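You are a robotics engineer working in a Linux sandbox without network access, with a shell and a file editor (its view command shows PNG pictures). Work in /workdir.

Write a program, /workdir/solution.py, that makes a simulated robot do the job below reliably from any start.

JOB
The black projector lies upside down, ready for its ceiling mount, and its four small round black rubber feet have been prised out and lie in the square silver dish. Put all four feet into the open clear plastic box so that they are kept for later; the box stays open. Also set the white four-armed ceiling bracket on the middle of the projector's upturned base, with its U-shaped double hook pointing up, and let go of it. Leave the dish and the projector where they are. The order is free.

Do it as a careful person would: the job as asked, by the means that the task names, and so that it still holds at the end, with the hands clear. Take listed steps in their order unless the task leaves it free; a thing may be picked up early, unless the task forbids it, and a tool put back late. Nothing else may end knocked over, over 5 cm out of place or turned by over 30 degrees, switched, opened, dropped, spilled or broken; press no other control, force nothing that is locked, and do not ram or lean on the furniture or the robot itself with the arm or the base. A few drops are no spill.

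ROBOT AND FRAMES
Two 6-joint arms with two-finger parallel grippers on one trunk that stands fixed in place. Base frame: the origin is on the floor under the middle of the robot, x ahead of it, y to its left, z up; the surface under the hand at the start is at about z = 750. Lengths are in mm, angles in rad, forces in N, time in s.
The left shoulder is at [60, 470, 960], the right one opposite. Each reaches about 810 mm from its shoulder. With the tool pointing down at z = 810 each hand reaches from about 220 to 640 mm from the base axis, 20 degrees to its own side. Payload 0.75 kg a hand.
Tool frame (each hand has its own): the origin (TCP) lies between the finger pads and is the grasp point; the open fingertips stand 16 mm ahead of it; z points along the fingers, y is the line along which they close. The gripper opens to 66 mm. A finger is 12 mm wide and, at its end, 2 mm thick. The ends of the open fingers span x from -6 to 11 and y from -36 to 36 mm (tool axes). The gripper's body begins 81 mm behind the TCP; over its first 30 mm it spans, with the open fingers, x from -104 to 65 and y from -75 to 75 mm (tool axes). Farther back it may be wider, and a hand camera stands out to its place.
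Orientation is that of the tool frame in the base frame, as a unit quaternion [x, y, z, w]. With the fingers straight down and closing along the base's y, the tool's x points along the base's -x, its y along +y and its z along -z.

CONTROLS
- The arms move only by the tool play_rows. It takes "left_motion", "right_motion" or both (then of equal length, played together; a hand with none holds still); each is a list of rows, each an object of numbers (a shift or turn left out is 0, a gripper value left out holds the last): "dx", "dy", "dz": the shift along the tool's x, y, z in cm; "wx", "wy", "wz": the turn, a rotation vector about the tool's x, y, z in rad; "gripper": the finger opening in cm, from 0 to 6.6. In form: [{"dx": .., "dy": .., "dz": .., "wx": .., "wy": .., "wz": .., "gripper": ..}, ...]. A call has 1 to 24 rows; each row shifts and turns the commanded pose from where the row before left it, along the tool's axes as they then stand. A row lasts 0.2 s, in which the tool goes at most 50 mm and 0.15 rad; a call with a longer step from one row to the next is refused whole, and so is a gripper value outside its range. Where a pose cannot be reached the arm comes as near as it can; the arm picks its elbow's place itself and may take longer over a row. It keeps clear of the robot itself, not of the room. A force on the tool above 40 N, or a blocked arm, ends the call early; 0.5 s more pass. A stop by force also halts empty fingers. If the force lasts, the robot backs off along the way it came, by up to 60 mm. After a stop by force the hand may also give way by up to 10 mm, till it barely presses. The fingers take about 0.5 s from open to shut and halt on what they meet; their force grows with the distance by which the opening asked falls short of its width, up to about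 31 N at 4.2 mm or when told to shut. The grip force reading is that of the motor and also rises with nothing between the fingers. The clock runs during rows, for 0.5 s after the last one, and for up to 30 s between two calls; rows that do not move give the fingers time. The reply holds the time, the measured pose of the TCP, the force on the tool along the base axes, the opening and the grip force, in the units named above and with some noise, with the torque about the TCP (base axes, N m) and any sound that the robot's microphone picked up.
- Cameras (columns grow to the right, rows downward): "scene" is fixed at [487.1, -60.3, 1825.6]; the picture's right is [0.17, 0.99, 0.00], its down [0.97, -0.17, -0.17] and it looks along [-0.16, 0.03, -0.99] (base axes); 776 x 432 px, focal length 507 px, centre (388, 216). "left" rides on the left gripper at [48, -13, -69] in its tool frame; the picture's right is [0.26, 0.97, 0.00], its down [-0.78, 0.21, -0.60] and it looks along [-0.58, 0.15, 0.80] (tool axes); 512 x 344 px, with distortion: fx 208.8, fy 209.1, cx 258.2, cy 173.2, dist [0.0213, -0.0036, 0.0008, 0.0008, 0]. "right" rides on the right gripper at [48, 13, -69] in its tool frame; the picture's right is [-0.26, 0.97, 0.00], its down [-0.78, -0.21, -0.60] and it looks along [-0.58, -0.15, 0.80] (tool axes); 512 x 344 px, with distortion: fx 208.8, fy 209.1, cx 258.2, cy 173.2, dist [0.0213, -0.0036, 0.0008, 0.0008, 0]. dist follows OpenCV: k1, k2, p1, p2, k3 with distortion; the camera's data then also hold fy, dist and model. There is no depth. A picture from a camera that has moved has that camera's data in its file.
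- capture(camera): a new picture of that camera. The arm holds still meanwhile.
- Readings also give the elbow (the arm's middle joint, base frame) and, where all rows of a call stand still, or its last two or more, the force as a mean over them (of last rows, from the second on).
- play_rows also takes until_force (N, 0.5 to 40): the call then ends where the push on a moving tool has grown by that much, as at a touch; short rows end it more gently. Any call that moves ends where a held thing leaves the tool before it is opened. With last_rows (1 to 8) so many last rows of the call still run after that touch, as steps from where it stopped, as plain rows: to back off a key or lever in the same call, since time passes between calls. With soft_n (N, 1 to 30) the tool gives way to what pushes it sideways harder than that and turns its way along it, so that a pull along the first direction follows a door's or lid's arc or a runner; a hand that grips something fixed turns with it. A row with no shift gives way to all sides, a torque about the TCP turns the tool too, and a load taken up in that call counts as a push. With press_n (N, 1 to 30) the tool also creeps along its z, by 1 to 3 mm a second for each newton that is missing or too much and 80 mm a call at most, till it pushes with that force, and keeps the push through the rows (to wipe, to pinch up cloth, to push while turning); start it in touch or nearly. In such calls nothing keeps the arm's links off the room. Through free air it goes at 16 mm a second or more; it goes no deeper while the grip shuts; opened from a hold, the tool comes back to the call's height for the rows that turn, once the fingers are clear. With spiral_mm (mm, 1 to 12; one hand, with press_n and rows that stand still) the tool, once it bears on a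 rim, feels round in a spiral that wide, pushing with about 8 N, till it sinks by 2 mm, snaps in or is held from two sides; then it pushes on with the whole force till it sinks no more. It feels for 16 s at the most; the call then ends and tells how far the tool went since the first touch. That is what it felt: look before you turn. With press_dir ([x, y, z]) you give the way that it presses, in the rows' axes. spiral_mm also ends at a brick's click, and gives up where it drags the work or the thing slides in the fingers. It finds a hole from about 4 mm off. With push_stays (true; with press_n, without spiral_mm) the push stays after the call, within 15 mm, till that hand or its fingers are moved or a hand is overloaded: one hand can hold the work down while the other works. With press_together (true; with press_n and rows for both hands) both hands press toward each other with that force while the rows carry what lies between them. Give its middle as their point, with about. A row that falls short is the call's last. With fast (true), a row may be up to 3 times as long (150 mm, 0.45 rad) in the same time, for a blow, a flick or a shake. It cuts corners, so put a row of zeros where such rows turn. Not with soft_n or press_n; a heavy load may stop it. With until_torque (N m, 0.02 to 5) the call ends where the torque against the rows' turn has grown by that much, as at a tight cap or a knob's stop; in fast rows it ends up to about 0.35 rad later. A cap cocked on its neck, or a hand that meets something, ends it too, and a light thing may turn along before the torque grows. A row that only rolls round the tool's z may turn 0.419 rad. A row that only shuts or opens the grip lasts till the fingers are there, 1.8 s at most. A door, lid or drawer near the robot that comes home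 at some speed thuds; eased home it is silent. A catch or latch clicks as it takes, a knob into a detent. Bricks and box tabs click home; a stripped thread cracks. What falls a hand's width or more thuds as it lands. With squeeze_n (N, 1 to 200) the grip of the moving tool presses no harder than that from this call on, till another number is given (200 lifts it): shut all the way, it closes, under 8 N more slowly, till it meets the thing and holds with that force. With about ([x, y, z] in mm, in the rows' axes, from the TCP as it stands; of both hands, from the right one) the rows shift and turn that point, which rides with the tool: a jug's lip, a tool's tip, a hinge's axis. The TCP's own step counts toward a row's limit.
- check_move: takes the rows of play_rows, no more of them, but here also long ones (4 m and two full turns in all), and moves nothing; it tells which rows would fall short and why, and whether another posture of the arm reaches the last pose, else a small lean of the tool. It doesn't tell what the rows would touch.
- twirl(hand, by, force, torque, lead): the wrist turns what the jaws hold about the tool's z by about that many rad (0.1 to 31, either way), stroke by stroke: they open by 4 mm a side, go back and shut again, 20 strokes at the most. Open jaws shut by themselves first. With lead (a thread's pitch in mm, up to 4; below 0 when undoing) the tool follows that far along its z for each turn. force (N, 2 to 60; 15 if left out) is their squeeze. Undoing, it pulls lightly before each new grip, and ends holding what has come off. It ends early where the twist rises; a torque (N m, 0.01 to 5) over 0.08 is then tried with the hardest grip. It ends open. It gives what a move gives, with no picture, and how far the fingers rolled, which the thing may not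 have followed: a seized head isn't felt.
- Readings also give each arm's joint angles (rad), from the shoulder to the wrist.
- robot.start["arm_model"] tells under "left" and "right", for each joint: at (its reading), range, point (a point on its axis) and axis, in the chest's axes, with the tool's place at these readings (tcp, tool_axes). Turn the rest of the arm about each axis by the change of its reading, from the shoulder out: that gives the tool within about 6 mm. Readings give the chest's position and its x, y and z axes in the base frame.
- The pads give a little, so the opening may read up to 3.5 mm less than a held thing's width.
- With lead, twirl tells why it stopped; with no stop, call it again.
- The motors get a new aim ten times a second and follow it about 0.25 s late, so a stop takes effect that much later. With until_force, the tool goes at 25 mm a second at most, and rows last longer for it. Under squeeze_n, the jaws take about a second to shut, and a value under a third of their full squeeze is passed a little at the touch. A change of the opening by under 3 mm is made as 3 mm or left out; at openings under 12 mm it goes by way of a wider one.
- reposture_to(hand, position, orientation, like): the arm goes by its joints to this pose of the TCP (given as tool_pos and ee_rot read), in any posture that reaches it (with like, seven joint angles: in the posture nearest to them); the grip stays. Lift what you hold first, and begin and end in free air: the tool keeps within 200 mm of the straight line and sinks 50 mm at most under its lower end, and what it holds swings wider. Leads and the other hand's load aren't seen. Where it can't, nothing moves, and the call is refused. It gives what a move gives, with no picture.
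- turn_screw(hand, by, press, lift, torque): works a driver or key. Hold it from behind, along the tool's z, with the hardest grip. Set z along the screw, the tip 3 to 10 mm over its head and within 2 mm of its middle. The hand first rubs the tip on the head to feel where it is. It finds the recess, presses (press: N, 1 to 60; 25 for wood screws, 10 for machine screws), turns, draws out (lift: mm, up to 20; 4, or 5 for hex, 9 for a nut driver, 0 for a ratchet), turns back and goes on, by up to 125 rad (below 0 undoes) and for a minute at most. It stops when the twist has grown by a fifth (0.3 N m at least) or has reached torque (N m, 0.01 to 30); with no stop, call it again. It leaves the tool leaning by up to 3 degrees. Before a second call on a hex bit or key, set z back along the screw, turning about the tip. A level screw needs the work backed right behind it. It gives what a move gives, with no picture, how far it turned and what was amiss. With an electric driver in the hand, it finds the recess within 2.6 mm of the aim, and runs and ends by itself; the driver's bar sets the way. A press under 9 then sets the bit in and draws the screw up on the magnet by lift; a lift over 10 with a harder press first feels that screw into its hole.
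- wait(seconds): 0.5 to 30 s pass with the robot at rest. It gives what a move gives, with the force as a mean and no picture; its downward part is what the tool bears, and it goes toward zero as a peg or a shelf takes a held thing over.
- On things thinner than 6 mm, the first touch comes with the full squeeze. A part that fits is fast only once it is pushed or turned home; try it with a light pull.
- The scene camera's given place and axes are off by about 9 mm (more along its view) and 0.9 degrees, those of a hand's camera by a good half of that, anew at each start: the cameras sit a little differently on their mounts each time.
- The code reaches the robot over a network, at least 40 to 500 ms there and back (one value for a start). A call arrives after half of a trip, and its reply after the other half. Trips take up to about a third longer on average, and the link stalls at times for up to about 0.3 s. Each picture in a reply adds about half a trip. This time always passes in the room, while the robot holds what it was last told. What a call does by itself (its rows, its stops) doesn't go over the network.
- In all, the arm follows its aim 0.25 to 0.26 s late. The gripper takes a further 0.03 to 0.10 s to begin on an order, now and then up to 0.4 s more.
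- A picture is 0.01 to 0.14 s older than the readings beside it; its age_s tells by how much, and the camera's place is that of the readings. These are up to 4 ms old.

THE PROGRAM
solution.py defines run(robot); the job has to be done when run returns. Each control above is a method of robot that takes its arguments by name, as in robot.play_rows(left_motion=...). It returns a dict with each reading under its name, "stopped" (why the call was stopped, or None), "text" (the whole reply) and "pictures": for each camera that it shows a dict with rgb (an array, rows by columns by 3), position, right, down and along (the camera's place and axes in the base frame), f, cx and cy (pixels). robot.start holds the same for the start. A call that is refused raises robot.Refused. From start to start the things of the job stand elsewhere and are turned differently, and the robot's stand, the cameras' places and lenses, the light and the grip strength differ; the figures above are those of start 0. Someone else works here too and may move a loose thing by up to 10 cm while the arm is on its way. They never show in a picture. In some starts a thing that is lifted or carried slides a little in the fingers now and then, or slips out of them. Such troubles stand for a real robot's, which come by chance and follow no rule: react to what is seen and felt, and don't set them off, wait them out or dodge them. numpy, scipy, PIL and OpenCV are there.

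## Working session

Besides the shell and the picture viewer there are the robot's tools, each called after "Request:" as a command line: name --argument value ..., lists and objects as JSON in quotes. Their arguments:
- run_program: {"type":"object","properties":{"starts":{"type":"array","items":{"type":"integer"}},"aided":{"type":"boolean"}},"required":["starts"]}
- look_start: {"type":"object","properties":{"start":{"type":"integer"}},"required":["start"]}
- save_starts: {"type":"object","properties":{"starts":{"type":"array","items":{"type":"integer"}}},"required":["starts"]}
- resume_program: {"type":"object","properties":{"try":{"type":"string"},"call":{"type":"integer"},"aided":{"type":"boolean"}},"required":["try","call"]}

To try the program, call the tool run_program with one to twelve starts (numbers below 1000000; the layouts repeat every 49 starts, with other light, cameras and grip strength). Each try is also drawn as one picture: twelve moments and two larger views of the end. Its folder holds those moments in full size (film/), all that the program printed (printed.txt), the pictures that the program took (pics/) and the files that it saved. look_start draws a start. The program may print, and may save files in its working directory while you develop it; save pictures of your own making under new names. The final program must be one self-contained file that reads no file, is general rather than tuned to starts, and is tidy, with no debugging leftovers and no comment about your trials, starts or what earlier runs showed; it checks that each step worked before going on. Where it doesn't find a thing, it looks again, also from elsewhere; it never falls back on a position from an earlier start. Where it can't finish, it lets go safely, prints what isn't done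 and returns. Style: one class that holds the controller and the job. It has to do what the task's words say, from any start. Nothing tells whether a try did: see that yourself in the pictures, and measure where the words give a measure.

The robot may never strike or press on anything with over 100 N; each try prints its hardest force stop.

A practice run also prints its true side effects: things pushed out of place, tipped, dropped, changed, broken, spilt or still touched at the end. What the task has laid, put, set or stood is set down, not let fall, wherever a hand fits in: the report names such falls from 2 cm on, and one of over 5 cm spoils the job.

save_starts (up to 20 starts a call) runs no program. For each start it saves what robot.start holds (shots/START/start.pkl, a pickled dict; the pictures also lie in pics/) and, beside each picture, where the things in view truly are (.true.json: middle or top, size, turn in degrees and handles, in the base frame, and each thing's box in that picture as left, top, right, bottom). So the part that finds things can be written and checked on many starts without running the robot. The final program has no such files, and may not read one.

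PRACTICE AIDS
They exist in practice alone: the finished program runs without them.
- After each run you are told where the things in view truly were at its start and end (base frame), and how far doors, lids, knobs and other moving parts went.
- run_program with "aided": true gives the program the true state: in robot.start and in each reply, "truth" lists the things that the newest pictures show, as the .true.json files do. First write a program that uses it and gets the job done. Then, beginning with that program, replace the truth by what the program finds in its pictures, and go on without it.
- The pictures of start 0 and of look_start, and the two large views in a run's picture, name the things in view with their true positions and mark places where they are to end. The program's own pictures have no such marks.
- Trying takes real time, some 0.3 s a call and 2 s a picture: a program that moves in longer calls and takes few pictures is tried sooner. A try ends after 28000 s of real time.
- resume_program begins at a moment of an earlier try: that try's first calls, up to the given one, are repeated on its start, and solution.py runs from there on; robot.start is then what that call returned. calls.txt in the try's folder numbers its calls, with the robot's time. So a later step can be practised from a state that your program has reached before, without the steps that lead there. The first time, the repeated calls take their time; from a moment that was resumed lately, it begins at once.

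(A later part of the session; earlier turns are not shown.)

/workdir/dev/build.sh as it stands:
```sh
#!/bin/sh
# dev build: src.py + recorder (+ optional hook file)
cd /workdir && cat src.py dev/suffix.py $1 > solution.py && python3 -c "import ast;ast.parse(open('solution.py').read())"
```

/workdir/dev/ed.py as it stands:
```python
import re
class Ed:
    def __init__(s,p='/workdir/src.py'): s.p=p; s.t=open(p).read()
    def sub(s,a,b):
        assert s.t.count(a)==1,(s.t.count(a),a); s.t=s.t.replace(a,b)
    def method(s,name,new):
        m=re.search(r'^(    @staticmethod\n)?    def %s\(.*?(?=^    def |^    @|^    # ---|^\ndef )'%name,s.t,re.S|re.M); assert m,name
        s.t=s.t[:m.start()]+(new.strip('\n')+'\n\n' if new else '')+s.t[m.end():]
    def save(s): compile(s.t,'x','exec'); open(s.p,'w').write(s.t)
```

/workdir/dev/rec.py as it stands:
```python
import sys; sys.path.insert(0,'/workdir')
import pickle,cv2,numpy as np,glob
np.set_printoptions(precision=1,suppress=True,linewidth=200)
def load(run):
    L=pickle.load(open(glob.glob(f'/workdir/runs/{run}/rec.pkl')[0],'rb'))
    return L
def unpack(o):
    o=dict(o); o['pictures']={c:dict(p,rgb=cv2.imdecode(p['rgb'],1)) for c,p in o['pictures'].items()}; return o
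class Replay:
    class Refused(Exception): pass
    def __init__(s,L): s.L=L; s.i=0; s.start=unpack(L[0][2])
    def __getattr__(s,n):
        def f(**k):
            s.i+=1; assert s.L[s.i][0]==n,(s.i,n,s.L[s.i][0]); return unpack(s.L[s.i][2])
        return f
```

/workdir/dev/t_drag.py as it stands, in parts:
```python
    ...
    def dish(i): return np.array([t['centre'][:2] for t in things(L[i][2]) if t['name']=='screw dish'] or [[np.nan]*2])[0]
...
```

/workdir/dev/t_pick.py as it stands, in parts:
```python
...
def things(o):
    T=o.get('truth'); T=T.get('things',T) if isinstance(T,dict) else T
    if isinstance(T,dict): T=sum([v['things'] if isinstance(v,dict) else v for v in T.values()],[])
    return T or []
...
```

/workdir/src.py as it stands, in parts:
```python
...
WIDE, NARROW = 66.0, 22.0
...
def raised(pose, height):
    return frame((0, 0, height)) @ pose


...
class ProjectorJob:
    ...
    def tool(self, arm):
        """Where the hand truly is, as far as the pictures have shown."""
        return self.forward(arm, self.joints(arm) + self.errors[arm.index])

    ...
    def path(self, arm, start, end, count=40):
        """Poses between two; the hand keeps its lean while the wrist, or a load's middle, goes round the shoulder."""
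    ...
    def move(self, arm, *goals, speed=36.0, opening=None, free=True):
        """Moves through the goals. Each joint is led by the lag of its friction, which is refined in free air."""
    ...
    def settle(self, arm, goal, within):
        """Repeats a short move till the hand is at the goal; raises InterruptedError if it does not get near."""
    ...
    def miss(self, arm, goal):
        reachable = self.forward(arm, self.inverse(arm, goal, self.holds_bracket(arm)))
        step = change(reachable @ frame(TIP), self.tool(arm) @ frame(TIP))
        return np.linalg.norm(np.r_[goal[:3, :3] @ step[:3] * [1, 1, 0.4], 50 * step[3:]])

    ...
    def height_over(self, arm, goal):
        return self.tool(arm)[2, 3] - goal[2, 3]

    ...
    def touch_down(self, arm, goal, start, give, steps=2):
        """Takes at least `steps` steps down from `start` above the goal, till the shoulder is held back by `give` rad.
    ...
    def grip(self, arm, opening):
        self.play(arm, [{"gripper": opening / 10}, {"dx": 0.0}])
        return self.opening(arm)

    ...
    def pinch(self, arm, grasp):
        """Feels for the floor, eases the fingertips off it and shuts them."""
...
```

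Request:
run_program --starts '[37,86]' --aided true

```text
start 37: the program ran to its end; ended at 304 s after 146 calls; force stops 0; side effects: none; picture: runs/043_start37/film.png
truly, at the start (base frame, mm): rubber foot middle [362.0, -32.0, 756.0], turned -90.0 degrees; food box middle [351.0, -313.0, 780.0], turned -129.0 degrees; rubber foot middle [362.0, -68.0, 756.0], turned -90.0 degrees; rubber foot middle [398.0, -32.0, 756.0], turned -90.0 degrees; rubber foot middle [398.0, -68.0, 756.0], turned -90.0 degrees; ceiling bracket middle [610.0, -150.0, 775.0], turned -90.0 degrees; projector middle [436.0, 302.0, 810.0], turned -77.0 degrees; screw dish middle [380.0, -50.0, 756.0], turned -90.0 degrees; focus ring middle [312.0, 190.0, 822.0], turned to 20.0 degrees (shut 0.0, open 120.0); lens cap middle [303.0, 188.0, 822.0], turned -77.0 degrees; tilt foot middle [346.0, 265.0, 857.0], turned -77.0 degrees; first bracket arm middle [531.0, -135.0, 767.0], slid to 0.0 (shut -46.0, open 24.0); bracket yoke middle [610.0, -150.0, 792.0], turned to 0.0 degrees (shut 0.0, open 360.0); fourth arm pivot middle [613.0, -211.0, 774.0], turned to -0.0 degrees (shut -60.0, open 40.0); fourth bracket arm middle [626.0, -233.0, 767.0], slid to 0.0 (shut -48.0, open 22.0); second bracket arm middle [594.0, -67.0, 767.0], slid to -0.0 (shut -48.0, open 22.0)
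truly, at the end (base frame, mm): food box middle [351.0, -313.0, 780.0], turned -129.0 degrees; ceiling bracket middle [446.0, 306.0, 889.0], turned 59.0 degrees; projector middle [436.0, 302.0, 810.0], turned -77.0 degrees; screw dish middle [385.0, -47.0, 756.0], turned -89.0 degrees; dust filter middle [432.0, 447.0, 817.0], turned -77.0 degrees; third bracket arm middle [392.0, 350.0, 884.0], slid to -0.1 (shut -34.0, open 36.0); third arm pivot middle [398.0, 339.0, 890.0], turned to -0.2 degrees (shut -60.0, open 40.0); lid middle [430.0, -600.0, 763.0], turned -90.0 degrees; fourth bracket arm middle [476.0, 385.0, 878.0], slid to -0.0 (shut -48.0, open 22.0); fourth arm pivot middle [475.0, 359.0, 885.0], turned to -0.2 degrees (shut -60.0, open 40.0); bracket yoke middle [447.0, 306.0, 906.0], turned to -0.6 degrees (shut 0.0, open 360.0); tilt foot middle [346.0, 265.0, 857.0], turned -77.0 degrees; second arm pivot middle [417.0, 253.0, 890.0], turned to 0.6 degrees (shut -60.0, open 40.0); first arm pivot middle [494.0, 273.0, 885.0], turned to 0.5 degrees (shut -60.0, open 40.0); second bracket arm middle [416.0, 227.0, 884.0], slid to 0.0 (shut -48.0, open 22.0)
truly, parts that move: focus ring turns from 0 (shut) to 120 (open) degrees: 20 at the start, 20 to 20 on the way, 20 at the end; first bracket arm slides from -46 (shut) to 24 (open) mm: 0 at the start, 0 to 0 on the way, 0 at the end; bracket yoke turns from 0 (shut) to 360 (open) degrees: 0 at the start, -0.6 to 0.2 on the way, -0.6 at the end; fourth arm pivot turns from -60 (shut) to 40 (open) degrees: -0 at the start, -0.2 to 0.1 on the way, -0.2 at the end; fourth bracket arm slides from -48 (shut) to 22 (open) mm: 0 at the start, 0 to 0 on the way, -0 at the end; second bracket arm slides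 from -48 (shut) to 22 (open) mm: -0 at the start, -0 to -0 on the way, 0 at the end; first arm pivot turns from -60 (shut) to 40 (open) degrees: 0 at the start, -0.3 to 0.6 on the way, 0.5 at the end; third bracket arm slides from -34 (shut) to 36 (open) mm: -0 at the start, -0.1 to -0 on the way, -0.1 at the end
calls 147 seated True cpu 24 feet 4

start 86: the program ran to its end; ended at 329 s after 150 calls; force stops 0; side effects: none; picture: runs/043_start86/film.png
truly, at the start (base frame, mm): rubber foot middle [362.0, -32.0, 756.0], turned -90.0 degrees; food box middle [351.0, -313.0, 780.0], turned -129.0 degrees; rubber foot middle [362.0, -68.0, 756.0], turned -90.0 degrees; rubber foot middle [398.0, -32.0, 756.0], turned -90.0 degrees; rubber foot middle [398.0, -68.0, 756.0], turned -90.0 degrees; ceiling bracket middle [610.0, -150.0, 775.0], turned -90.0 degrees; projector middle [436.0, 302.0, 810.0], turned -77.0 degrees; screw dish middle [380.0, -50.0, 756.0], turned -90.0 degrees; focus ring middle [312.0, 190.0, 822.0], turned to 20.0 degrees (shut 0.0, open 120.0); lens cap middle [303.0, 188.0, 822.0], turned -77.0 degrees; tilt foot middle [346.0, 265.0, 857.0], turned -77.0 degrees; first bracket arm middle [531.0, -135.0, 767.0], slid to 0.0 (shut -46.0, open 24.0); second bracket arm middle [594.0, -67.0, 767.0], slid to -0.0 (shut -48.0, open 22.0); first arm pivot middle [552.0, -147.0, 774.0], turned to 0.0 degrees (shut -60.0, open 40.0); dust filter middle [432.0, 447.0, 817.0], turned -77.0 degrees; bracket yoke middle [610.0, -150.0, 792.0], turned to 0.0 degrees (shut 0.0, open 360.0)
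truly, at the end (base frame, mm): food box middle [351.0, -313.0, 780.0], turned -129.0 degrees; ceiling bracket middle [453.0, 300.0, 884.0], turned 60.0 degrees; projector middle [436.0, 302.0, 810.0], turned -77.0 degrees; screw dish middle [390.0, -56.0, 756.0], turned -93.0 degrees; dust filter middle [432.0, 447.0, 817.0], turned -77.0 degrees; lid middle [430.0, -600.0, 763.0], turned -90.0 degrees; third bracket arm middle [398.0, 342.0, 876.0], slid to -0.0 (shut -34.0, open 36.0); third arm pivot middle [404.0, 332.0, 883.0], turned to 0.7 degrees (shut -60.0, open 40.0); fourth bracket arm middle [480.0, 379.0, 876.0], slid to -0.0 (shut -48.0, open 22.0); fourth arm pivot middle [481.0, 353.0, 883.0], turned to 1.1 degrees (shut -60.0, open 40.0); bracket yoke middle [452.0, 299.0, 901.0], turned to -0.5 degrees (shut 0.0, open 360.0); tilt foot middle [346.0, 265.0, 857.0], turned -77.0 degrees; second arm pivot middle [425.0, 246.0, 883.0], turned to 0.1 degrees (shut -60.0, open 40.0)
truly, parts that move: focus ring turns from 0 (shut) to 120 (open) degrees: 20 at the start, 20 to 20 on the way, 20 at the end; first bracket arm slides from -46 (shut) to 24 (open) mm: 0 at the start, -0.2 to 0 on the way, -0.2 at the end; second bracket arm slides from -48 (shut) to 22 (open) mm: -0 at the start, -0 to -0 on the way, 0 at the end; first arm pivot turns from -60 (shut) to 40 (open) degrees: 0 at the start, -3.8 to 0 on the way, -1.7 at the end; bracket yoke turns from 0 (shut) to 360 (open) degrees: 0 at the start, -0.5 to 0.4 on the way, -0.5 at the end; fourth arm pivot turns from -60 (shut) to 40 (open) degrees: -0 at the start, -0 to 1.1 on the way, 1.1 at the end; fourth bracket arm slides from -48 (shut) to 22 (open) mm: 0 at the start, 0 to 0 on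 the way, -0 at the end; third bracket arm slides from -34 (shut) to 36 (open) mm: -0 at the start, -0.1 to -0 on the way, -0 at the end
calls 151 seated True cpu 20 feet 4
```

```bash
cd /workdir && cat > dev/t_phase.py <<'E'
import sys; sys.path.insert(0,'/workdir/dev')
from t_pick import *
tot={}
for run in sys.argv[1:]:
    L=load(run); D={}
    for i,(f,k,o) in enumerate(L):
        d=[t['centre'] for t in things(o) if 'dish' in t['name']]
        D[i]=np.array(d[0][:2]) if d else D.get(i-1,np.zeros(2))
    T=open(f'/workdir/runs/{run}/trace.txt').read().split('\n'); out=''
    for j,l in enumerate(T):
        if ' pinch(' not in l: continue
        def at(n):
            for m in T[j:]:
                if ' '+n+'(' in m: return int(m[:3])
        td,g=at('touch_down'),at('grip')
        ph={'down':D[td+3]-D[td-1],'ease':D[g-1]-D[td+3],'grip':D[g]-D[g-1],'push':D[g+1]-D[g],'lift':D[g+2]-D[g+1]}
        out+=' |'+''.join(' %s(%d %d)'%(k[0],*v) for k,v in ph.items() if v.any())
        for k,v in ph.items(): tot.setdefault(k,[]).append(v)
    print(run[:3],run[9:],out)
for k,v in tot.items(): print(k,np.mean(v,0),np.sqrt(np.mean(np.square(v).sum(1))).round(1))
E
python dev/t_phase.py $(ls runs | grep -E '^04[013]')
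```

```text
040 102  | d(0 1) e(0 -1) g(-2 0) | d(1 2) e(0 -1) g(-1 0) | d(1 0) | d(1 2)
040 150  | g(-6 3) | d(0 1) e(0 -1) | g(-6 2) |
040 168  | d(1 1) e(-1 -1) | d(0 1) e(0 -1) | d(1 1) e(-1 -2) p(0 1) |
040 173  | d(0 1) e(-1 -2) g(1 1) | d(0 3) e(0 -1) | d(1 2) e(-1 -1) | d(0 2) p(2 -1)
040 200  | | d(1 1) e(-1 0) | e(0 -1) | d(1 2) e(-1 -1) g(0 -1)
040 224  | p(0 1) | d(1 0) | d(1 3) e(-1 -1) g(8 -3) |
041 168  | d(1 1) e(-1 -1) p(1 1) | | | d(1 1) e(-1 0)
041 200  | e(-1 -1) | d(1 1) e(-1 -1) p(1 0) l(-1 0) | d(1 1) e(-1 -1) | d(1 1) g(0 6)
041 204  | d(1 1) e(-1 -1) p(1 1) l(-1 -1) | d(1 0) e(-1 -1) g(-2 1) p(1 1) | e(-1 -1) g(0 1) | e(-1 -1)
041 214  | | d(0 1) | d(1 0) l(6 -1) | g(-1 0) | d(1 1) g(2 -2)
041 217  | p(0 1) | g(1 0) p(0 1) | |
041 249  | p(0 1) l(0 -1) | d(0 2) e(0 -1) g(0 6) | d(0 1) g(-1 0) p(1 0) | d(1 2)
043 37  | d(0 1) g(0 -1) p(1 1) | d(1 1) | d(0 1) p(1 0) | d(0 1) g(2 -1)
043 86  | g(5 -4) | | d(0 1) e(-1 -1) g(5 -4) | d(1 2)
down [0.4 0.8] 1.3
ease [-0.3 -0.4] 0.9
grip [0.1 0.1] 2.5
push [0.2 0.1] 0.6
lift [ 0.1 -0.1] 0.8
```

```bash
cd /workdir && cat > /tmp/e.py <<'E'
import sys; sys.path.insert(0,'/workdir/dev')
from ed import Ed
e=Ed()
e.method('pinch','''    def pinch(self, arm, grasp):
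        """Feels for the floor and shuts the fingers there; they first narrow a little higher, not to drag the dish."""
        self.settle(arm, raised(grasp, 10), 1.6)
        floor = self.touch_down(arm, grasp, 0.5, 0.0055, steps=4)
        for above in (1.3, 2.0):
            self.move(arm, raised(floor, above), speed=10.0, free=False)
            if self.height_over(arm, floor) > 0.9:
                break
        self.grip(arm, SNUG)
        for above in np.arange(0.5, -3.5, -0.7):
            if self.height_over(arm, floor) > 0.9:
                self.move(arm, raised(floor, above), speed=10.0, free=False)
        if self.miss(arm, grasp) < 4.5:
            arm.taken_at = self.tool(arm)
            self.grip(arm, 0)
''')
e.sub('WIDE, NARROW = 66.0, 22.0','WIDE, NARROW, SNUG = 66.0, 22.0, 12.5')
e.sub('opening=12.5','opening=SNUG')
e.save()
E
python /tmp/e.py; awk 'length>120' src.py; sh dev/build.sh
sed -i "s/if ' '+n+'(' in m:/if ' '+n in m:/; s/at('grip')/at('grip(R, 0)')/" dev/t_phase.py
```

```text
(no output)
```

Request:
run_program --starts '[86,150,224,249]' --aided true

```text
start 86: the program ran to its end; ended at 336 s after 155 calls; force stops 0; side effects: none; picture: runs/044_start86/film.png
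truly, at the start (base frame, mm): rubber foot middle [362.0, -32.0, 756.0], turned -90.0 degrees; food box middle [351.0, -313.0, 780.0], turned -129.0 degrees; rubber foot middle [362.0, -68.0, 756.0], turned -90.0 degrees; rubber foot middle [398.0, -32.0, 756.0], turned -90.0 degrees; rubber foot middle [398.0, -68.0, 756.0], turned -90.0 degrees; ceiling bracket middle [610.0, -150.0, 775.0], turned -90.0 degrees; projector middle [436.0, 302.0, 810.0], turned -77.0 degrees; screw dish middle [380.0, -50.0, 756.0], turned -90.0 degrees; focus ring middle [312.0, 190.0, 822.0], turned to 20.0 degrees (shut 0.0, open 120.0); lens cap middle [303.0, 188.0, 822.0], turned -77.0 degrees; tilt foot middle [346.0, 265.0, 857.0], turned -77.0 degrees; first bracket arm middle [531.0, -135.0, 767.0], slid to 0.0 (shut -46.0, open 24.0); second bracket arm middle [594.0, -67.0, 767.0], slid to -0.0 (shut -48.0, open 22.0); first arm pivot middle [552.0, -147.0, 774.0], turned to 0.0 degrees (shut -60.0, open 40.0); dust filter middle [432.0, 447.0, 817.0], turned -77.0 degrees; bracket yoke middle [610.0, -150.0, 792.0], turned to 0.0 degrees (shut 0.0, open 360.0)
truly, at the end (base frame, mm): food box middle [351.0, -313.0, 780.0], turned -129.0 degrees; ceiling bracket middle [452.0, 304.0, 889.0], turned 60.0 degrees; projector middle [436.0, 302.0, 810.0], turned -77.0 degrees; screw dish middle [383.0, -49.0, 756.0], turned -89.0 degrees; dust filter middle [432.0, 447.0, 817.0], turned -77.0 degrees; lid middle [430.0, -600.0, 763.0], turned -90.0 degrees; third bracket arm middle [397.0, 346.0, 884.0], slid to 0.1 (shut -34.0, open 36.0); third arm pivot middle [404.0, 336.0, 890.0], turned to 1.6 degrees (shut -60.0, open 40.0); fourth bracket arm middle [479.0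, 383.0, 880.0], slid to -0.0 (shut -48.0, open 22.0); fourth arm pivot middle [480.0, 358.0, 886.0], turned to 0.1 degrees (shut -60.0, open 40.0); bracket yoke middle [452.0, 303.0, 906.0], turned to -1.3 degrees (shut 0.0, open 360.0); tilt foot middle [346.0, 265.0, 857.0], turned -77.0 degrees; second arm pivot middle [425.0, 250.0, 889.0], turned to 0.1 degrees (shut -60.0, open 40.0); first arm pivot middle [501.0, 272.0, 885.0], turned to -1.0 degrees (shut -60.0, open 40.0)
truly, parts that move: focus ring turns from 0 (shut) to 120 (open) degrees: 20 at the start, 20 to 20 on the way, 20 at the end; first bracket arm slides from -46 (shut) to 24 (open) mm: 0 at the start, -0.2 to 0 on the way, -0.2 at the end; second bracket arm slides from -48 (shut) to 22 (open) mm: -0 at the start, -0 to -0 on the way, 0 at the end; first arm pivot turns from -60 (shut) to 40 (open) degrees: 0 at the start, -1.2 to 0 on the way, -1 at the end; bracket yoke turns from 0 (shut) to 360 (open) degrees: 0 at the start, -1.3 to 0.1 on the way, -1.3 at the end; fourth arm pivot turns from -60 (shut) to 40 (open) degrees: -0 at the start, -0 to 0.7 on the way, 0.1 at the end; fourth bracket arm slides from -48 (shut) to 22 (open) mm: 0 at the start, 0 to 0 on the way, -0 at the end; third bracket arm slides from -34 (shut) to 36 (open) mm: -0 at the start, -0 to 0.1 on the way, 0.1 at the end
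calls 156 seated True cpu 20 feet 4

start 150: the program ran to its end; ended at 331 s after 161 calls; force stops 0; side effects: none; picture: runs/044_start150/film.png
truly, at the start (base frame, mm): rubber foot middle [312.0, 18.0, 756.0], turned -90.0 degrees; food box middle [358.0, -150.0, 780.0], turned 170.0 degrees; rubber foot middle [312.0, -18.0, 756.0], turned -90.0 degrees; rubber foot middle [348.0, 18.0, 756.0], turned -90.0 degrees; rubber foot middle [348.0, -18.0, 756.0], turned -90.0 degrees; ceiling bracket middle [560.0, -100.0, 775.0], turned -90.0 degrees; projector middle [400.0, 356.0, 810.0], turned -56.0 degrees; screw dish middle [330.0, 0.0, 756.0], turned -90.0 degrees; lens cap middle [316.0, 202.0, 822.0], turned -56.0 degrees; focus ring middle [324.0, 207.0, 822.0], turned to 20.0 degrees (shut 0.0, open 120.0); tilt foot middle [329.0, 290.0, 857.0], turned -56.0 degrees; first bracket arm middle [481.0, -85.0, 767.0], slid to 0.0 (shut -46.0, open 24.0); first arm pivot middle [502.0, -97.0, 774.0], turned to 0.0 degrees (shut -60.0, open 40.0); bracket yoke middle [560.0, -100.0, 792.0], turned to 0.0 degrees (shut 0.0, open 360.0); fourth arm pivot middle [563.0, -161.0, 774.0], turned to -0.0 degrees (shut -60.0, open 40.0); second arm pivot middle [557.0, -40.0, 774.0], turned to 0.0 degrees (shut -60.0, open 40.0)
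truly, at the end (base frame, mm): rubber foot middle [363.0, -152.0, 757.0], turned -26.0 degrees; food box middle [358.0, -150.0, 780.0], turned 170.0 degrees; rubber foot middle [347.0, -155.0, 757.0], turned -79.0 degrees; ceiling bracket middle [405.0, 365.0, 889.0], turned -101.0 degrees; projector middle [400.0, 356.0, 810.0], turned -56.0 degrees; screw dish middle [330.0, 5.0, 756.0], turned -88.0 degrees; dust filter middle [345.0, 491.0, 817.0], turned -56.0 degrees; second bracket arm middle [404.0, 449.0, 878.0], slid to -0.0 (shut -48.0, open 22.0); first bracket arm middle [330.0, 394.0, 884.0], slid to -0.0 (shut -46.0, open 24.0); second arm pivot middle [413.0, 425.0, 885.0], turned to 0.5 degrees (shut -60.0, open 40.0); first arm pivot middle [349.0, 379.0, 890.0], turned to -0.2 degrees (shut -60.0, open 40.0); lid middle [380.0, -550.0, 763.0], turned -90.0 degrees; bracket yoke middle [407.0, 366.0, 906.0], turned to 0.8 degrees (shut 0.0, open 360.0); third arm pivot middle [461.0, 351.0, 885.0], turned to -0.2 degrees (shut -60.0, open 40.0); fourth arm pivot middle [397.0, 305.0, 891.0], turned to -0.2 degrees (shut -60.0, open 40.0); third bracket arm middle [470.0, 343.0, 878.0], slid to -0.0 (shut -34.0, open 36.0)
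truly, parts that move: focus ring turns from 0 (shut) to 120 (open) degrees: 20 at the start, 20 to 20 on the way, 20 at the end; first bracket arm slides from -46 (shut) to 24 (open) mm: 0 at the start, 0 to 0 on the way, -0 at the end; first arm pivot turns from -60 (shut) to 40 (open) degrees: 0 at the start, -0.2 to 1.4 on the way, -0.2 at the end; bracket yoke turns from 0 (shut) to 360 (open) degrees: 0 at the start, -0.7 to 0.8 on the way, 0.8 at the end; fourth arm pivot turns from -60 (shut) to 40 (open) degrees: -0 at the start, -0.3 to -0 on the way, -0.2 at the end; second arm pivot turns from -60 (shut) to 40 (open) degrees: 0 at the start, 0 to 0.5 on the way, 0.5 at the end; second bracket arm slides from -48 (shut) to 22 (open) mm: -0 at the start, -0 to -0 on the way, -0 at the end; fourth bracket arm slides from -48 (shut) to 22 (open) mm: 0 at the start, 0 to 0 on the way, -0 at the end
calls 162 seated True cpu 19 feet 4

start 224: the program ran to its end; ended at 341 s after 182 calls; force stops 0; side effects: none; picture: runs/044_start224/film.png
truly, at the start (base frame, mm): rubber foot middle [312.0, 18.0, 756.0], turned -90.0 degrees; food box middle [312.0, -230.0, 780.0], turned 168.0 degrees; rubber foot middle [312.0, -18.0, 756.0], turned -90.0 degrees; rubber foot middle [348.0, 18.0, 756.0], turned -90.0 degrees; rubber foot middle [348.0, -18.0, 756.0], turned -90.0 degrees; ceiling bracket middle [560.0, -100.0, 775.0], turned -90.0 degrees; projector middle [507.0, 298.0, 810.0], turned -110.0 degrees; screw dish middle [330.0, 0.0, 756.0], turned -90.0 degrees; focus ring middle [342.0, 270.0, 822.0], turned to 20.0 degrees (shut 0.0, open 120.0); lens cap middle [333.0, 274.0, 822.0], turned -110.0 degrees; tilt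 foot middle [411.0, 316.0, 857.0], turned -110.0 degrees; first bracket arm middle [481.0, -85.0, 767.0], slid to 0.0 (shut -46.0, open 24.0); first arm pivot middle [502.0, -97.0, 774.0], turned to 0.0 degrees (shut -60.0, open 40.0); bracket yoke middle [560.0, -99.0, 792.0], turned to 0.0 degrees (shut 0.0, open 360.0); second bracket arm middle [544.0, -17.0, 767.0], slid to -0.0 (shut -48.0, open 22.0); second arm pivot middle [557.0, -39.0, 774.0], turned to 0.0 degrees (shut -60.0, open 40.0)
truly, at the end (base frame, mm): rubber foot middle [319.0, -234.0, 757.0], turned -74.0 degrees; food box middle [312.0, -230.0, 780.0], turned 168.0 degrees; rubber foot middle [301.0, -238.0, 757.0], turned -63.0 degrees; rubber foot middle [334.0, -241.0, 757.0], turned -39.0 degrees; rubber foot middle [288.0, -225.0, 757.0], turned -68.0 degrees; ceiling bracket middle [519.0, 295.0, 889.0], turned -153.0 degrees; projector middle [507.0, 298.0, 810.0], turned -110.0 degrees; screw dish middle [333.0, -3.0, 756.0], turned -93.0 degrees; lid middle [380.0, -550.0, 763.0], turned -90.0 degrees; first bracket arm middle [497.0, 372.0, 884.0], slid to -0.1 (shut -46.0, open 24.0); tilt foot middle [411.0, 316.0, 857.0], turned -110.0 degrees; first arm pivot middle [496.0, 348.0, 890.0], turned to -3.1 degrees (shut -60.0, open 40.0); lens cap middle [333.0, 274.0, 822.0], turned -110.0 degrees; focus ring middle [342.0, 270.0, 822.0], turned to 20.0 degrees (shut 0.0, open 120.0); fourth arm pivot middle [467.0, 265.0, 889.0], turned to 0.6 degrees (shut -60.0, open 40.0); bracket yoke middle [520.0, 294.0, 906.0], turned to 0.5 degrees (shut 0.0, open 360.0)
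truly, parts that move: focus ring turns from 0 (shut) to 120 (open) degrees: 20 at the start, 20 to 20 on the way, 20 at the end; first bracket arm slides from -46 (shut) to 24 (open) mm: 0 at the start, -0.1 to 0 on the way, -0.1 at the end; first arm pivot turns from -60 (shut) to 40 (open) degrees: 0 at the start, -3.2 to 0 on the way, -3.1 at the end; bracket yoke turns from 0 (shut) to 360 (open) degrees: 0 at the start, 0 to 1.4 on the way, 0.5 at the end; second bracket arm slides from -48 (shut) to 22 (open) mm: -0 at the start, -0.1 to -0 on the way, -0.1 at the end; second arm pivot turns from -60 (shut) to 40 (open) degrees: 0 at the start, -0.1 to 0 on the way, -0.1 at the end; fourth arm pivot turns from -60 (shut) to 40 (open) degrees: -0 at the start, -0 to 0.6 on the way, 0.6 at the end; fourth bracket arm slides from -48 (shut) to 22 (open) mm: 0 at the start, 0 to 0 on the way, 0 at the end
calls 183 seated True cpu 24 feet 4

start 249: the program ran to its end; ended at 363 s after 158 calls; force stops 0; side effects: none; picture: runs/044_start249/film.png
truly, at the start (base frame, mm): rubber foot middle [312.0, 18.0, 756.0], turned -90.0 degrees; food box middle [307.0, -223.0, 780.0], turned 163.0 degrees; rubber foot middle [312.0, -18.0, 756.0], turned -90.0 degrees; rubber foot middle [348.0, 18.0, 756.0], turned -90.0 degrees; rubber foot middle [348.0, -18.0, 756.0], turned -90.0 degrees; ceiling bracket middle [560.0, -100.0, 775.0], turned -90.0 degrees; projector middle [340.0, 236.0, 810.0], turned -90.0 degrees; screw dish middle [330.0, 0.0, 756.0], turned -90.0 degrees; tilt foot middle [244.0, 220.0, 857.0], turned -90.0 degrees; focus ring middle [195.0, 154.0, 822.0], turned to 20.0 degrees (shut 0.0, open 120.0); lens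 cap middle [185.0, 154.0, 822.0], turned -90.0 degrees; lid middle [380.0, -550.0, 763.0], turned -90.0 degrees; video lead plug middle [620.0, -520.0, 755.0], turned 0.0 degrees; tin lid middle [685.0, -405.0, 770.0], turned -90.0 degrees; dust filter middle [369.0, 379.0, 817.0], turned -90.0 degrees; spares tin middle [685.0, -405.0, 761.0], turned -90.0 degrees
truly, at the end (base frame, mm): food box middle [307.0, -223.0, 780.0], turned 163.0 degrees; ceiling bracket middle [350.0, 238.0, 889.0], turned 47.0 degrees; projector middle [340.0, 236.0, 810.0], turned -90.0 degrees; screw dish middle [330.0, -1.0, 756.0], turned -90.0 degrees; lid middle [380.0, -550.0, 763.0], turned -90.0 degrees; dust filter middle [369.0, 379.0, 817.0], turned -90.0 degrees; third bracket arm middle [306.0, 292.0, 884.0], slid to 0.0 (shut -34.0, open 36.0); third arm pivot middle [310.0, 280.0, 890.0], turned to -0.2 degrees (shut -60.0, open 40.0); fourth bracket arm middle [395.0, 309.0, 878.0], slid to -0.0 (shut -48.0, open 22.0); fourth arm pivot middle [390.0, 284.0, 885.0], turned to 0.1 degrees (shut -60.0, open 40.0); bracket yoke middle [351.0, 238.0, 906.0], turned to 0.3 degrees (shut 0.0, open 360.0); tilt foot middle [244.0, 220.0, 857.0], turned -90.0 degrees
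truly, parts that move: focus ring turns from 0 (shut) to 120 (open) degrees: 20 at the start, 20 to 20 on the way, 20 at the end; first bracket arm slides from -46 (shut) to 24 (open) mm: 0 at the start, 0 to 0 on the way, -0 at the end; second bracket arm slides from -48 (shut) to 22 (open) mm: -0 at the start, -0 to -0 on the way, 0 at the end; second arm pivot turns from -60 (shut) to 40 (open) degrees: 0 at the start, -0.1 to 0.2 on the way, 0.2 at the end; bracket yoke turns from 0 (shut) to 360 (open) degrees: 0 at the start, -0.1 to 0.5 on the way, 0.3 at the end; fourth arm pivot turns from -60 (shut) to 40 (open) degrees: -0 at the start, -0 to 0.3 on the way, 0.1 at the end; first arm pivot turns from -60 (shut) to 40 (open) degrees: 0 at the start, -0.8 to 0 on the way, -0.8 at the end; fourth bracket arm slides from -48 (shut) to 22 (open) mm: 0 at the start, 0 to 0 on the way, -0 at the end
calls 159 seated True cpu 22 feet 4
```

```bash
cd /workdir && grep -n "pick_foot\|peel(" runs/044_start224/trace.txt | head -30; wc src.py; cat runs/044_start224/printed.txt | head -20
```

```text
21:  8  pick_foot(R, [349.0, 10.0, 754.0]) -> True
39: 19   peel(R, 2) -> True
65: 32  pick_foot(R, [351.2, -22.2, 754.0]) -> True
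85: 45   peel(R, 2) -> True
111: 58  pick_foot(R, [316.8, 13.5, 754.0]) -> True
128: 68   peel(R, 2) -> True
154: 81  pick_foot(R, [318.0, -21.8, 754.0]) -> False
173: 93   peel(R, 2) -> False
178: 96   peel(R, 4) -> True
196:105  pick_foot(R, [316.6, -21.8, 754.0]) -> True
217:119   peel(R, 2) -> True
 1195  7709 65434 src.py
calls 183 seated True cpu 24 feet 4
```

```bash
cd /workdir && sed -n 1,200p src.py
```

```text
"""Puts four rubber feet into the clear box and sets the ceiling bracket on the upturned projector.

Lengths are in mm, poses are 4 x 4 matrices in the base frame, yaws and leans are in degrees.
"""
from contextlib import suppress
from types import SimpleNamespace

import cv2
import numpy as np
from scipy.ndimage import map_coordinates
from scipy.spatial import cKDTree
from scipy.spatial.transform import Rotation

TABLE = 750.0
MIDDLE = np.array([450, 0, TABLE])
FEET = 4

# The arms. Joints: waist, shoulder, elbow, forearm roll, wrist bend, wrist roll.
SIDES = {"right": -1, "left": 1}
UPPER_ARM, FOREARM, HAND, CRANK = 305.8, 300.0, 199.7, 0.196
LIMITS = np.array([[-2.0, -1.6, 0.42, -2.6, 0.1, -2.95], [2.0, 2.0, 2.75, 2.6, 2.17, 2.95]])
# How far a command has to lead a joint that turns backward or forward, and what each mm of reach adds to that,
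# without and with the bracket in the hand.
LAG = np.array([[-2, 0, -8, -3, -6, -2], [2, 4, 3, 3, 5, 4]]) / 1e3
LAG_PER_REACH = np.array([[[0, -86, -10, 0, 0, 0], [0, -15, -9, 0, 0, 0]],
                          [[0, -118, -14, 0, 0, 0], [0, -28, -13, 0, 0, 0]]]) / 1e6
STRENGTH = 1115.0  # the greatest lever at which a shoulder lifts the bracket
TRUNK_FRONT, TRUNK_TOP = 165.0, 920.0
WIDE, NARROW, SNUG = 66.0, 22.0, 12.5
TIP = np.array([4.45, 0, 16.3])

# The things, each in a frame under its middle.
FLOORS = {"dish": 4.0, "box": 3.0}
BOX_SPOTS = ((24, -3), (-24, 3), (8, 4), (-8, -4))
ARM_ROOTS = np.array([[41.6, 40.0], [44.5, -39.6], [-41.6, -39.4], [-44.8, 40.0]])
ARM_HOLES = np.array([[113.0, 61.4], [129.8, -62.0], [-124.5, -65.4], [-130.0, 62.0]])
HOOK_GRIP, HOOK_YAW, HOOK_WIDTH = (0, 0, 52), 113.8, 38.0
SEAT = (1, 11, 112)
STICKERS = ((5, 83, 13, 13, 6.5), (92.5, 102, 13, 13, 6.5), (3, 50.5, 45, 13, 3), (-7, -73.5, 22, 15, 7.5))
# Rounded blocks: x, y, length, width, corner radius, height.
BLOCKS = {"dish": ((0, 0, 90, 90, 13, 12),),
          "box": ((0, 0, 162, 90, 24, 61),),
          "bracket": ((0, 0, 142, 142, 71, 28), (0, 0, 50, 50, 25, 80)),
          "projector": ((4, 2, 308, 280, 30, 98), (2, 14, 270, 210, 20, 116), (82, -108, 96, 116, 8, 120))}
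TALL = ("box", "bracket", "projector")


def frame(position=(0, 0, 0), turn=(0, 0, 0)):
    """Poses from positions and rotation vectors."""
    position, turn = np.broadcast_arrays(np.asarray(position, float), np.asarray(turn, float))
    pose = np.tile(np.eye(4), position.shape[:-1] + (1, 1))
    pose[..., :3, :3] = Rotation.from_rotvec(turn.reshape(-1, 3).copy()).as_matrix().reshape(turn.shape + (3,))
    pose[..., :3, 3] = position
    return pose


def level(position, yaw):
    return frame(position, np.multiply.outer(np.radians(yaw), [0, 0, 1]))


def raised(pose, height):
    return frame((0, 0, height)) @ pose


def change(start, end):
    """Shift and rotation vector from one pose to another, in the axes of the first."""
    step = np.linalg.inv(start) @ end
    return np.r_[step[:3, 3], Rotation.from_matrix(step[:3, :3]).as_rotvec()]


def apply(pose, points):
    moved = np.asarray(points, float) @ np.swapaxes(pose[..., :3, :3], -1, -2)
    return moved + (pose[:3, 3] if pose.ndim == 2 else pose[..., None, :3, 3])


def yaw_of(pose):
    return np.degrees(np.arctan2(pose[1, 0] - pose[0, 1], pose[0, 0] + pose[1, 1]))


def wrap(angle, period=360):
    return (angle + period / 2) % period - period / 2


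def unit(vectors):
    return vectors / (np.linalg.norm(vectors, axis=-1, keepdims=True) + 1e-9)


def combinations(*choices):
    return [axis.ravel() for axis in np.meshgrid(*choices, indexing="ij")]


DOWN = frame(turn=(0, np.pi, 0))
SPOKES = level((0, 0, 0), np.arange(0, 360, 15))[:, :3, 0]


class ProjectorJob:
    """The arm controller, the picture reading and the job itself."""

    def __init__(self, robot):
        self.robot = robot
        self.reading = robot.start
        self.models = self.build_models()
        self.arms = [self.build_arm(name) for name in SIDES]
        self.things = {}
        self.scene = None
        self.feet_in_box = 0
        self.feet_seen = []
        self.tried_spots = []
        self.seated = False
        # A Kalman filter holds the joints' offsets, the scene camera's error and the things' places.
        self.errors = np.zeros((3, 6))
        joints = np.radians([1.3, 1.0, 1.3, 3.5, 2.2, 3.5])
        self.doubt = np.diag(np.r_[joints, joints, 7, 7, 14, np.radians([0.7] * 3), np.zeros(3 * len(BLOCKS))] ** 2)

    # ------------------------------------------------------------------ kinematics

    def build_arm(self, name):
        shoulder = np.add(self.reading["arm_model"][name]["point"][1], self.reading["chest position"])
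        arm = SimpleNamespace(name=name, index=list(SIDES).index(name), side=SIDES[name], shoulder=shoulder,
                              command=None, parked=False, extra_lag=np.zeros((2, 2, 6)), caution=6.0,
                              mount_share=0.0, taken_at=None)
        picture = self.reading["pictures"][name]
        arm.given_mount = arm.mount = np.linalg.inv(self.forward(arm, self.joints(arm))) @ self.given_pose(picture)
        arm.brightest = np.float32(picture["rgb"]).max(-1)
        return arm

    def joints(self, arm):
        angles = np.delete(self.reading[arm.name + "_joint angles"], 2)
        return angles * [-arm.side, 1, 1, -arm.side, 1, -arm.side] + [0, CRANK, -CRANK, 0, 0, 0]

    def tool(self, arm):
        """Where the hand truly is, as far as the pictures have shown."""
        return self.forward(arm, self.joints(arm) + self.errors[arm.index])

    def opening(self, arm):
        return self.reading[arm.name + "_grip_width"]

    @staticmethod
    def forward(arm, joints):
        pose = frame(arm.shoulder)
        for angle, axis, length in zip(joints.T, (2, 1, 1, 2, 1, 2), (0, UPPER_ARM, FOREARM, 0, HAND, 0)):
            pose = pose @ frame(turn=np.multiply.outer(angle, np.eye(3)[axis])) @ frame((0, 0, length))
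        return pose

    @staticmethod
    def inverse(arm, poses, bent=False):
        """Joint angles with the elbow up; a pose that is too far is drawn in, the more so for a well bent elbow."""
        x, y, z = (poses[..., :3, 3] - HAND * poses[..., :3, 2] - arm.shoulder).T
        stretch = (x * x + y * y + z * z - UPPER_ARM ** 2 - FOREARM ** 2) / (2 * UPPER_ARM * FOREARM)
        waist, elbow = np.arctan2(y, x), np.arccos(np.clip(stretch, -1, 0.76 if bent else 0.9))
        shoulder = np.arctan2(np.hypot(x, y), z) - np.arctan2(np.sin(elbow), UPPER_ARM / FOREARM + np.cos(elbow))
        undo = frame(turn=np.multiply.outer(shoulder + elbow, [0, -1, 0])) @ level((0, 0, 0), -np.degrees(waist))
        wrist = undo @ poses
        return np.stack([waist, shoulder, elbow, np.arctan2(wrist[..., 1, 2], wrist[..., 0, 2]),
                         np.arccos(np.clip(wrist[..., 2, 2], -1, 1)),
                         np.arctan2(wrist[..., 2, 1], -wrist[..., 2, 0])], -1)

    def strain(self, arm, poses):
        """0 for a pose that the arm takes with ease, more near its limits, infinite beyond them."""
        waist, _, elbow, forearm, bend, roll = self.inverse(arm, poses).T
        x, _, z = apply(poses, self.hand_points(NARROW)).T
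        room = np.array([(elbow - 0.46) / 0.3, (2.65 - elbow) / 0.2, (bend - 0.25) / 0.3, (2.1 - bend) / 0.2,
                         (2.4 - abs(forearm)) / 0.8, (2.8 - abs(roll)) / 0.8, (1.8 - abs(waist)) / 0.2,
                         np.maximum(x - TRUNK_FRONT, z - TRUNK_TOP).min(0) / 25])
        return self.shortfall(room).sum(0)

    @staticmethod
    def shortfall(room):
        return np.where(room < 0, np.inf, np.clip(1 - room, 0, 1) ** 2)

    @staticmethod
    def hand_pose(point, yaw, lean=0.0, toward=None, grip=TIP):
        """The pose that brings the tool's point `grip` to `point`, fingers down but leaning toward a heading."""
        heading = np.radians(yaw if toward is None else toward)
        axis = np.stack([np.sin(heading), -np.cos(heading), 0 * heading], -1)
        leaning = frame(point, axis * np.radians(lean)[..., None])
        return leaning @ level((0, 0, 0), yaw) @ DOWN @ frame(-np.asarray(grip))

    @staticmethod
    def heading(arm, point):
        return np.degrees(np.arctan2(point[1] - arm.shoulder[1], point[0] - arm.shoulder[0]))

    @staticmethod
    def reach(arm, poses):
        return np.linalg.norm(poses[..., :2, 3] - arm.shoulder[:2], axis=-1)

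    def lever(self, arm, poses):
        """A measure of the torque on the shoulder with the bracket in the hand."""
        elbow = UPPER_ARM * np.sin(self.inverse(arm, poses)[..., 1])
        return 0.17 * elbow + 0.78 * self.reach(arm, poses @ frame((0, 0, -HAND))) + self.reach(arm, poses)

    def lifting_strain(self, arm, poses):
        """A stretched arm is too weak for the bracket, and the friction in its joints reads as a great force."""
        weakness = self.shortfall((STRENGTH - self.lever(arm, poses)) / 120)
        stretch = self.shortfall((self.inverse(arm, raised(poses, 120))[..., 2] - 0.66) / 0.36)
        return arm.caution * (weakness + stretch / 3)

    def path(self, arm, start, end, count=40):
        """Poses between two; the hand keeps its lean while the wrist, or a load's middle, goes round the shoulder."""
        ends, pivot = [], np.array([0, 0, -0.4 * HAND if self.holds_bracket(arm) else -HAND])
```

```bash
cd /workdir && cp src.py dev/src_v11.py && cp src.py solution.py && python -c "import ast,sys; ast.parse(open('solution.py').read())" && grep -n "open(\|print(\|pickle\|imwrite\|truth" solution.py
```

```text
378:            print(f"{step.__name__} was cut short: {trouble}")
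1189:            print(f"Not done: only {self.feet_in_box} of {FEET} rubber feet were seen in the box.")
1191:            print("Not done: the bracket was not seen on the middle of the projector.")
```

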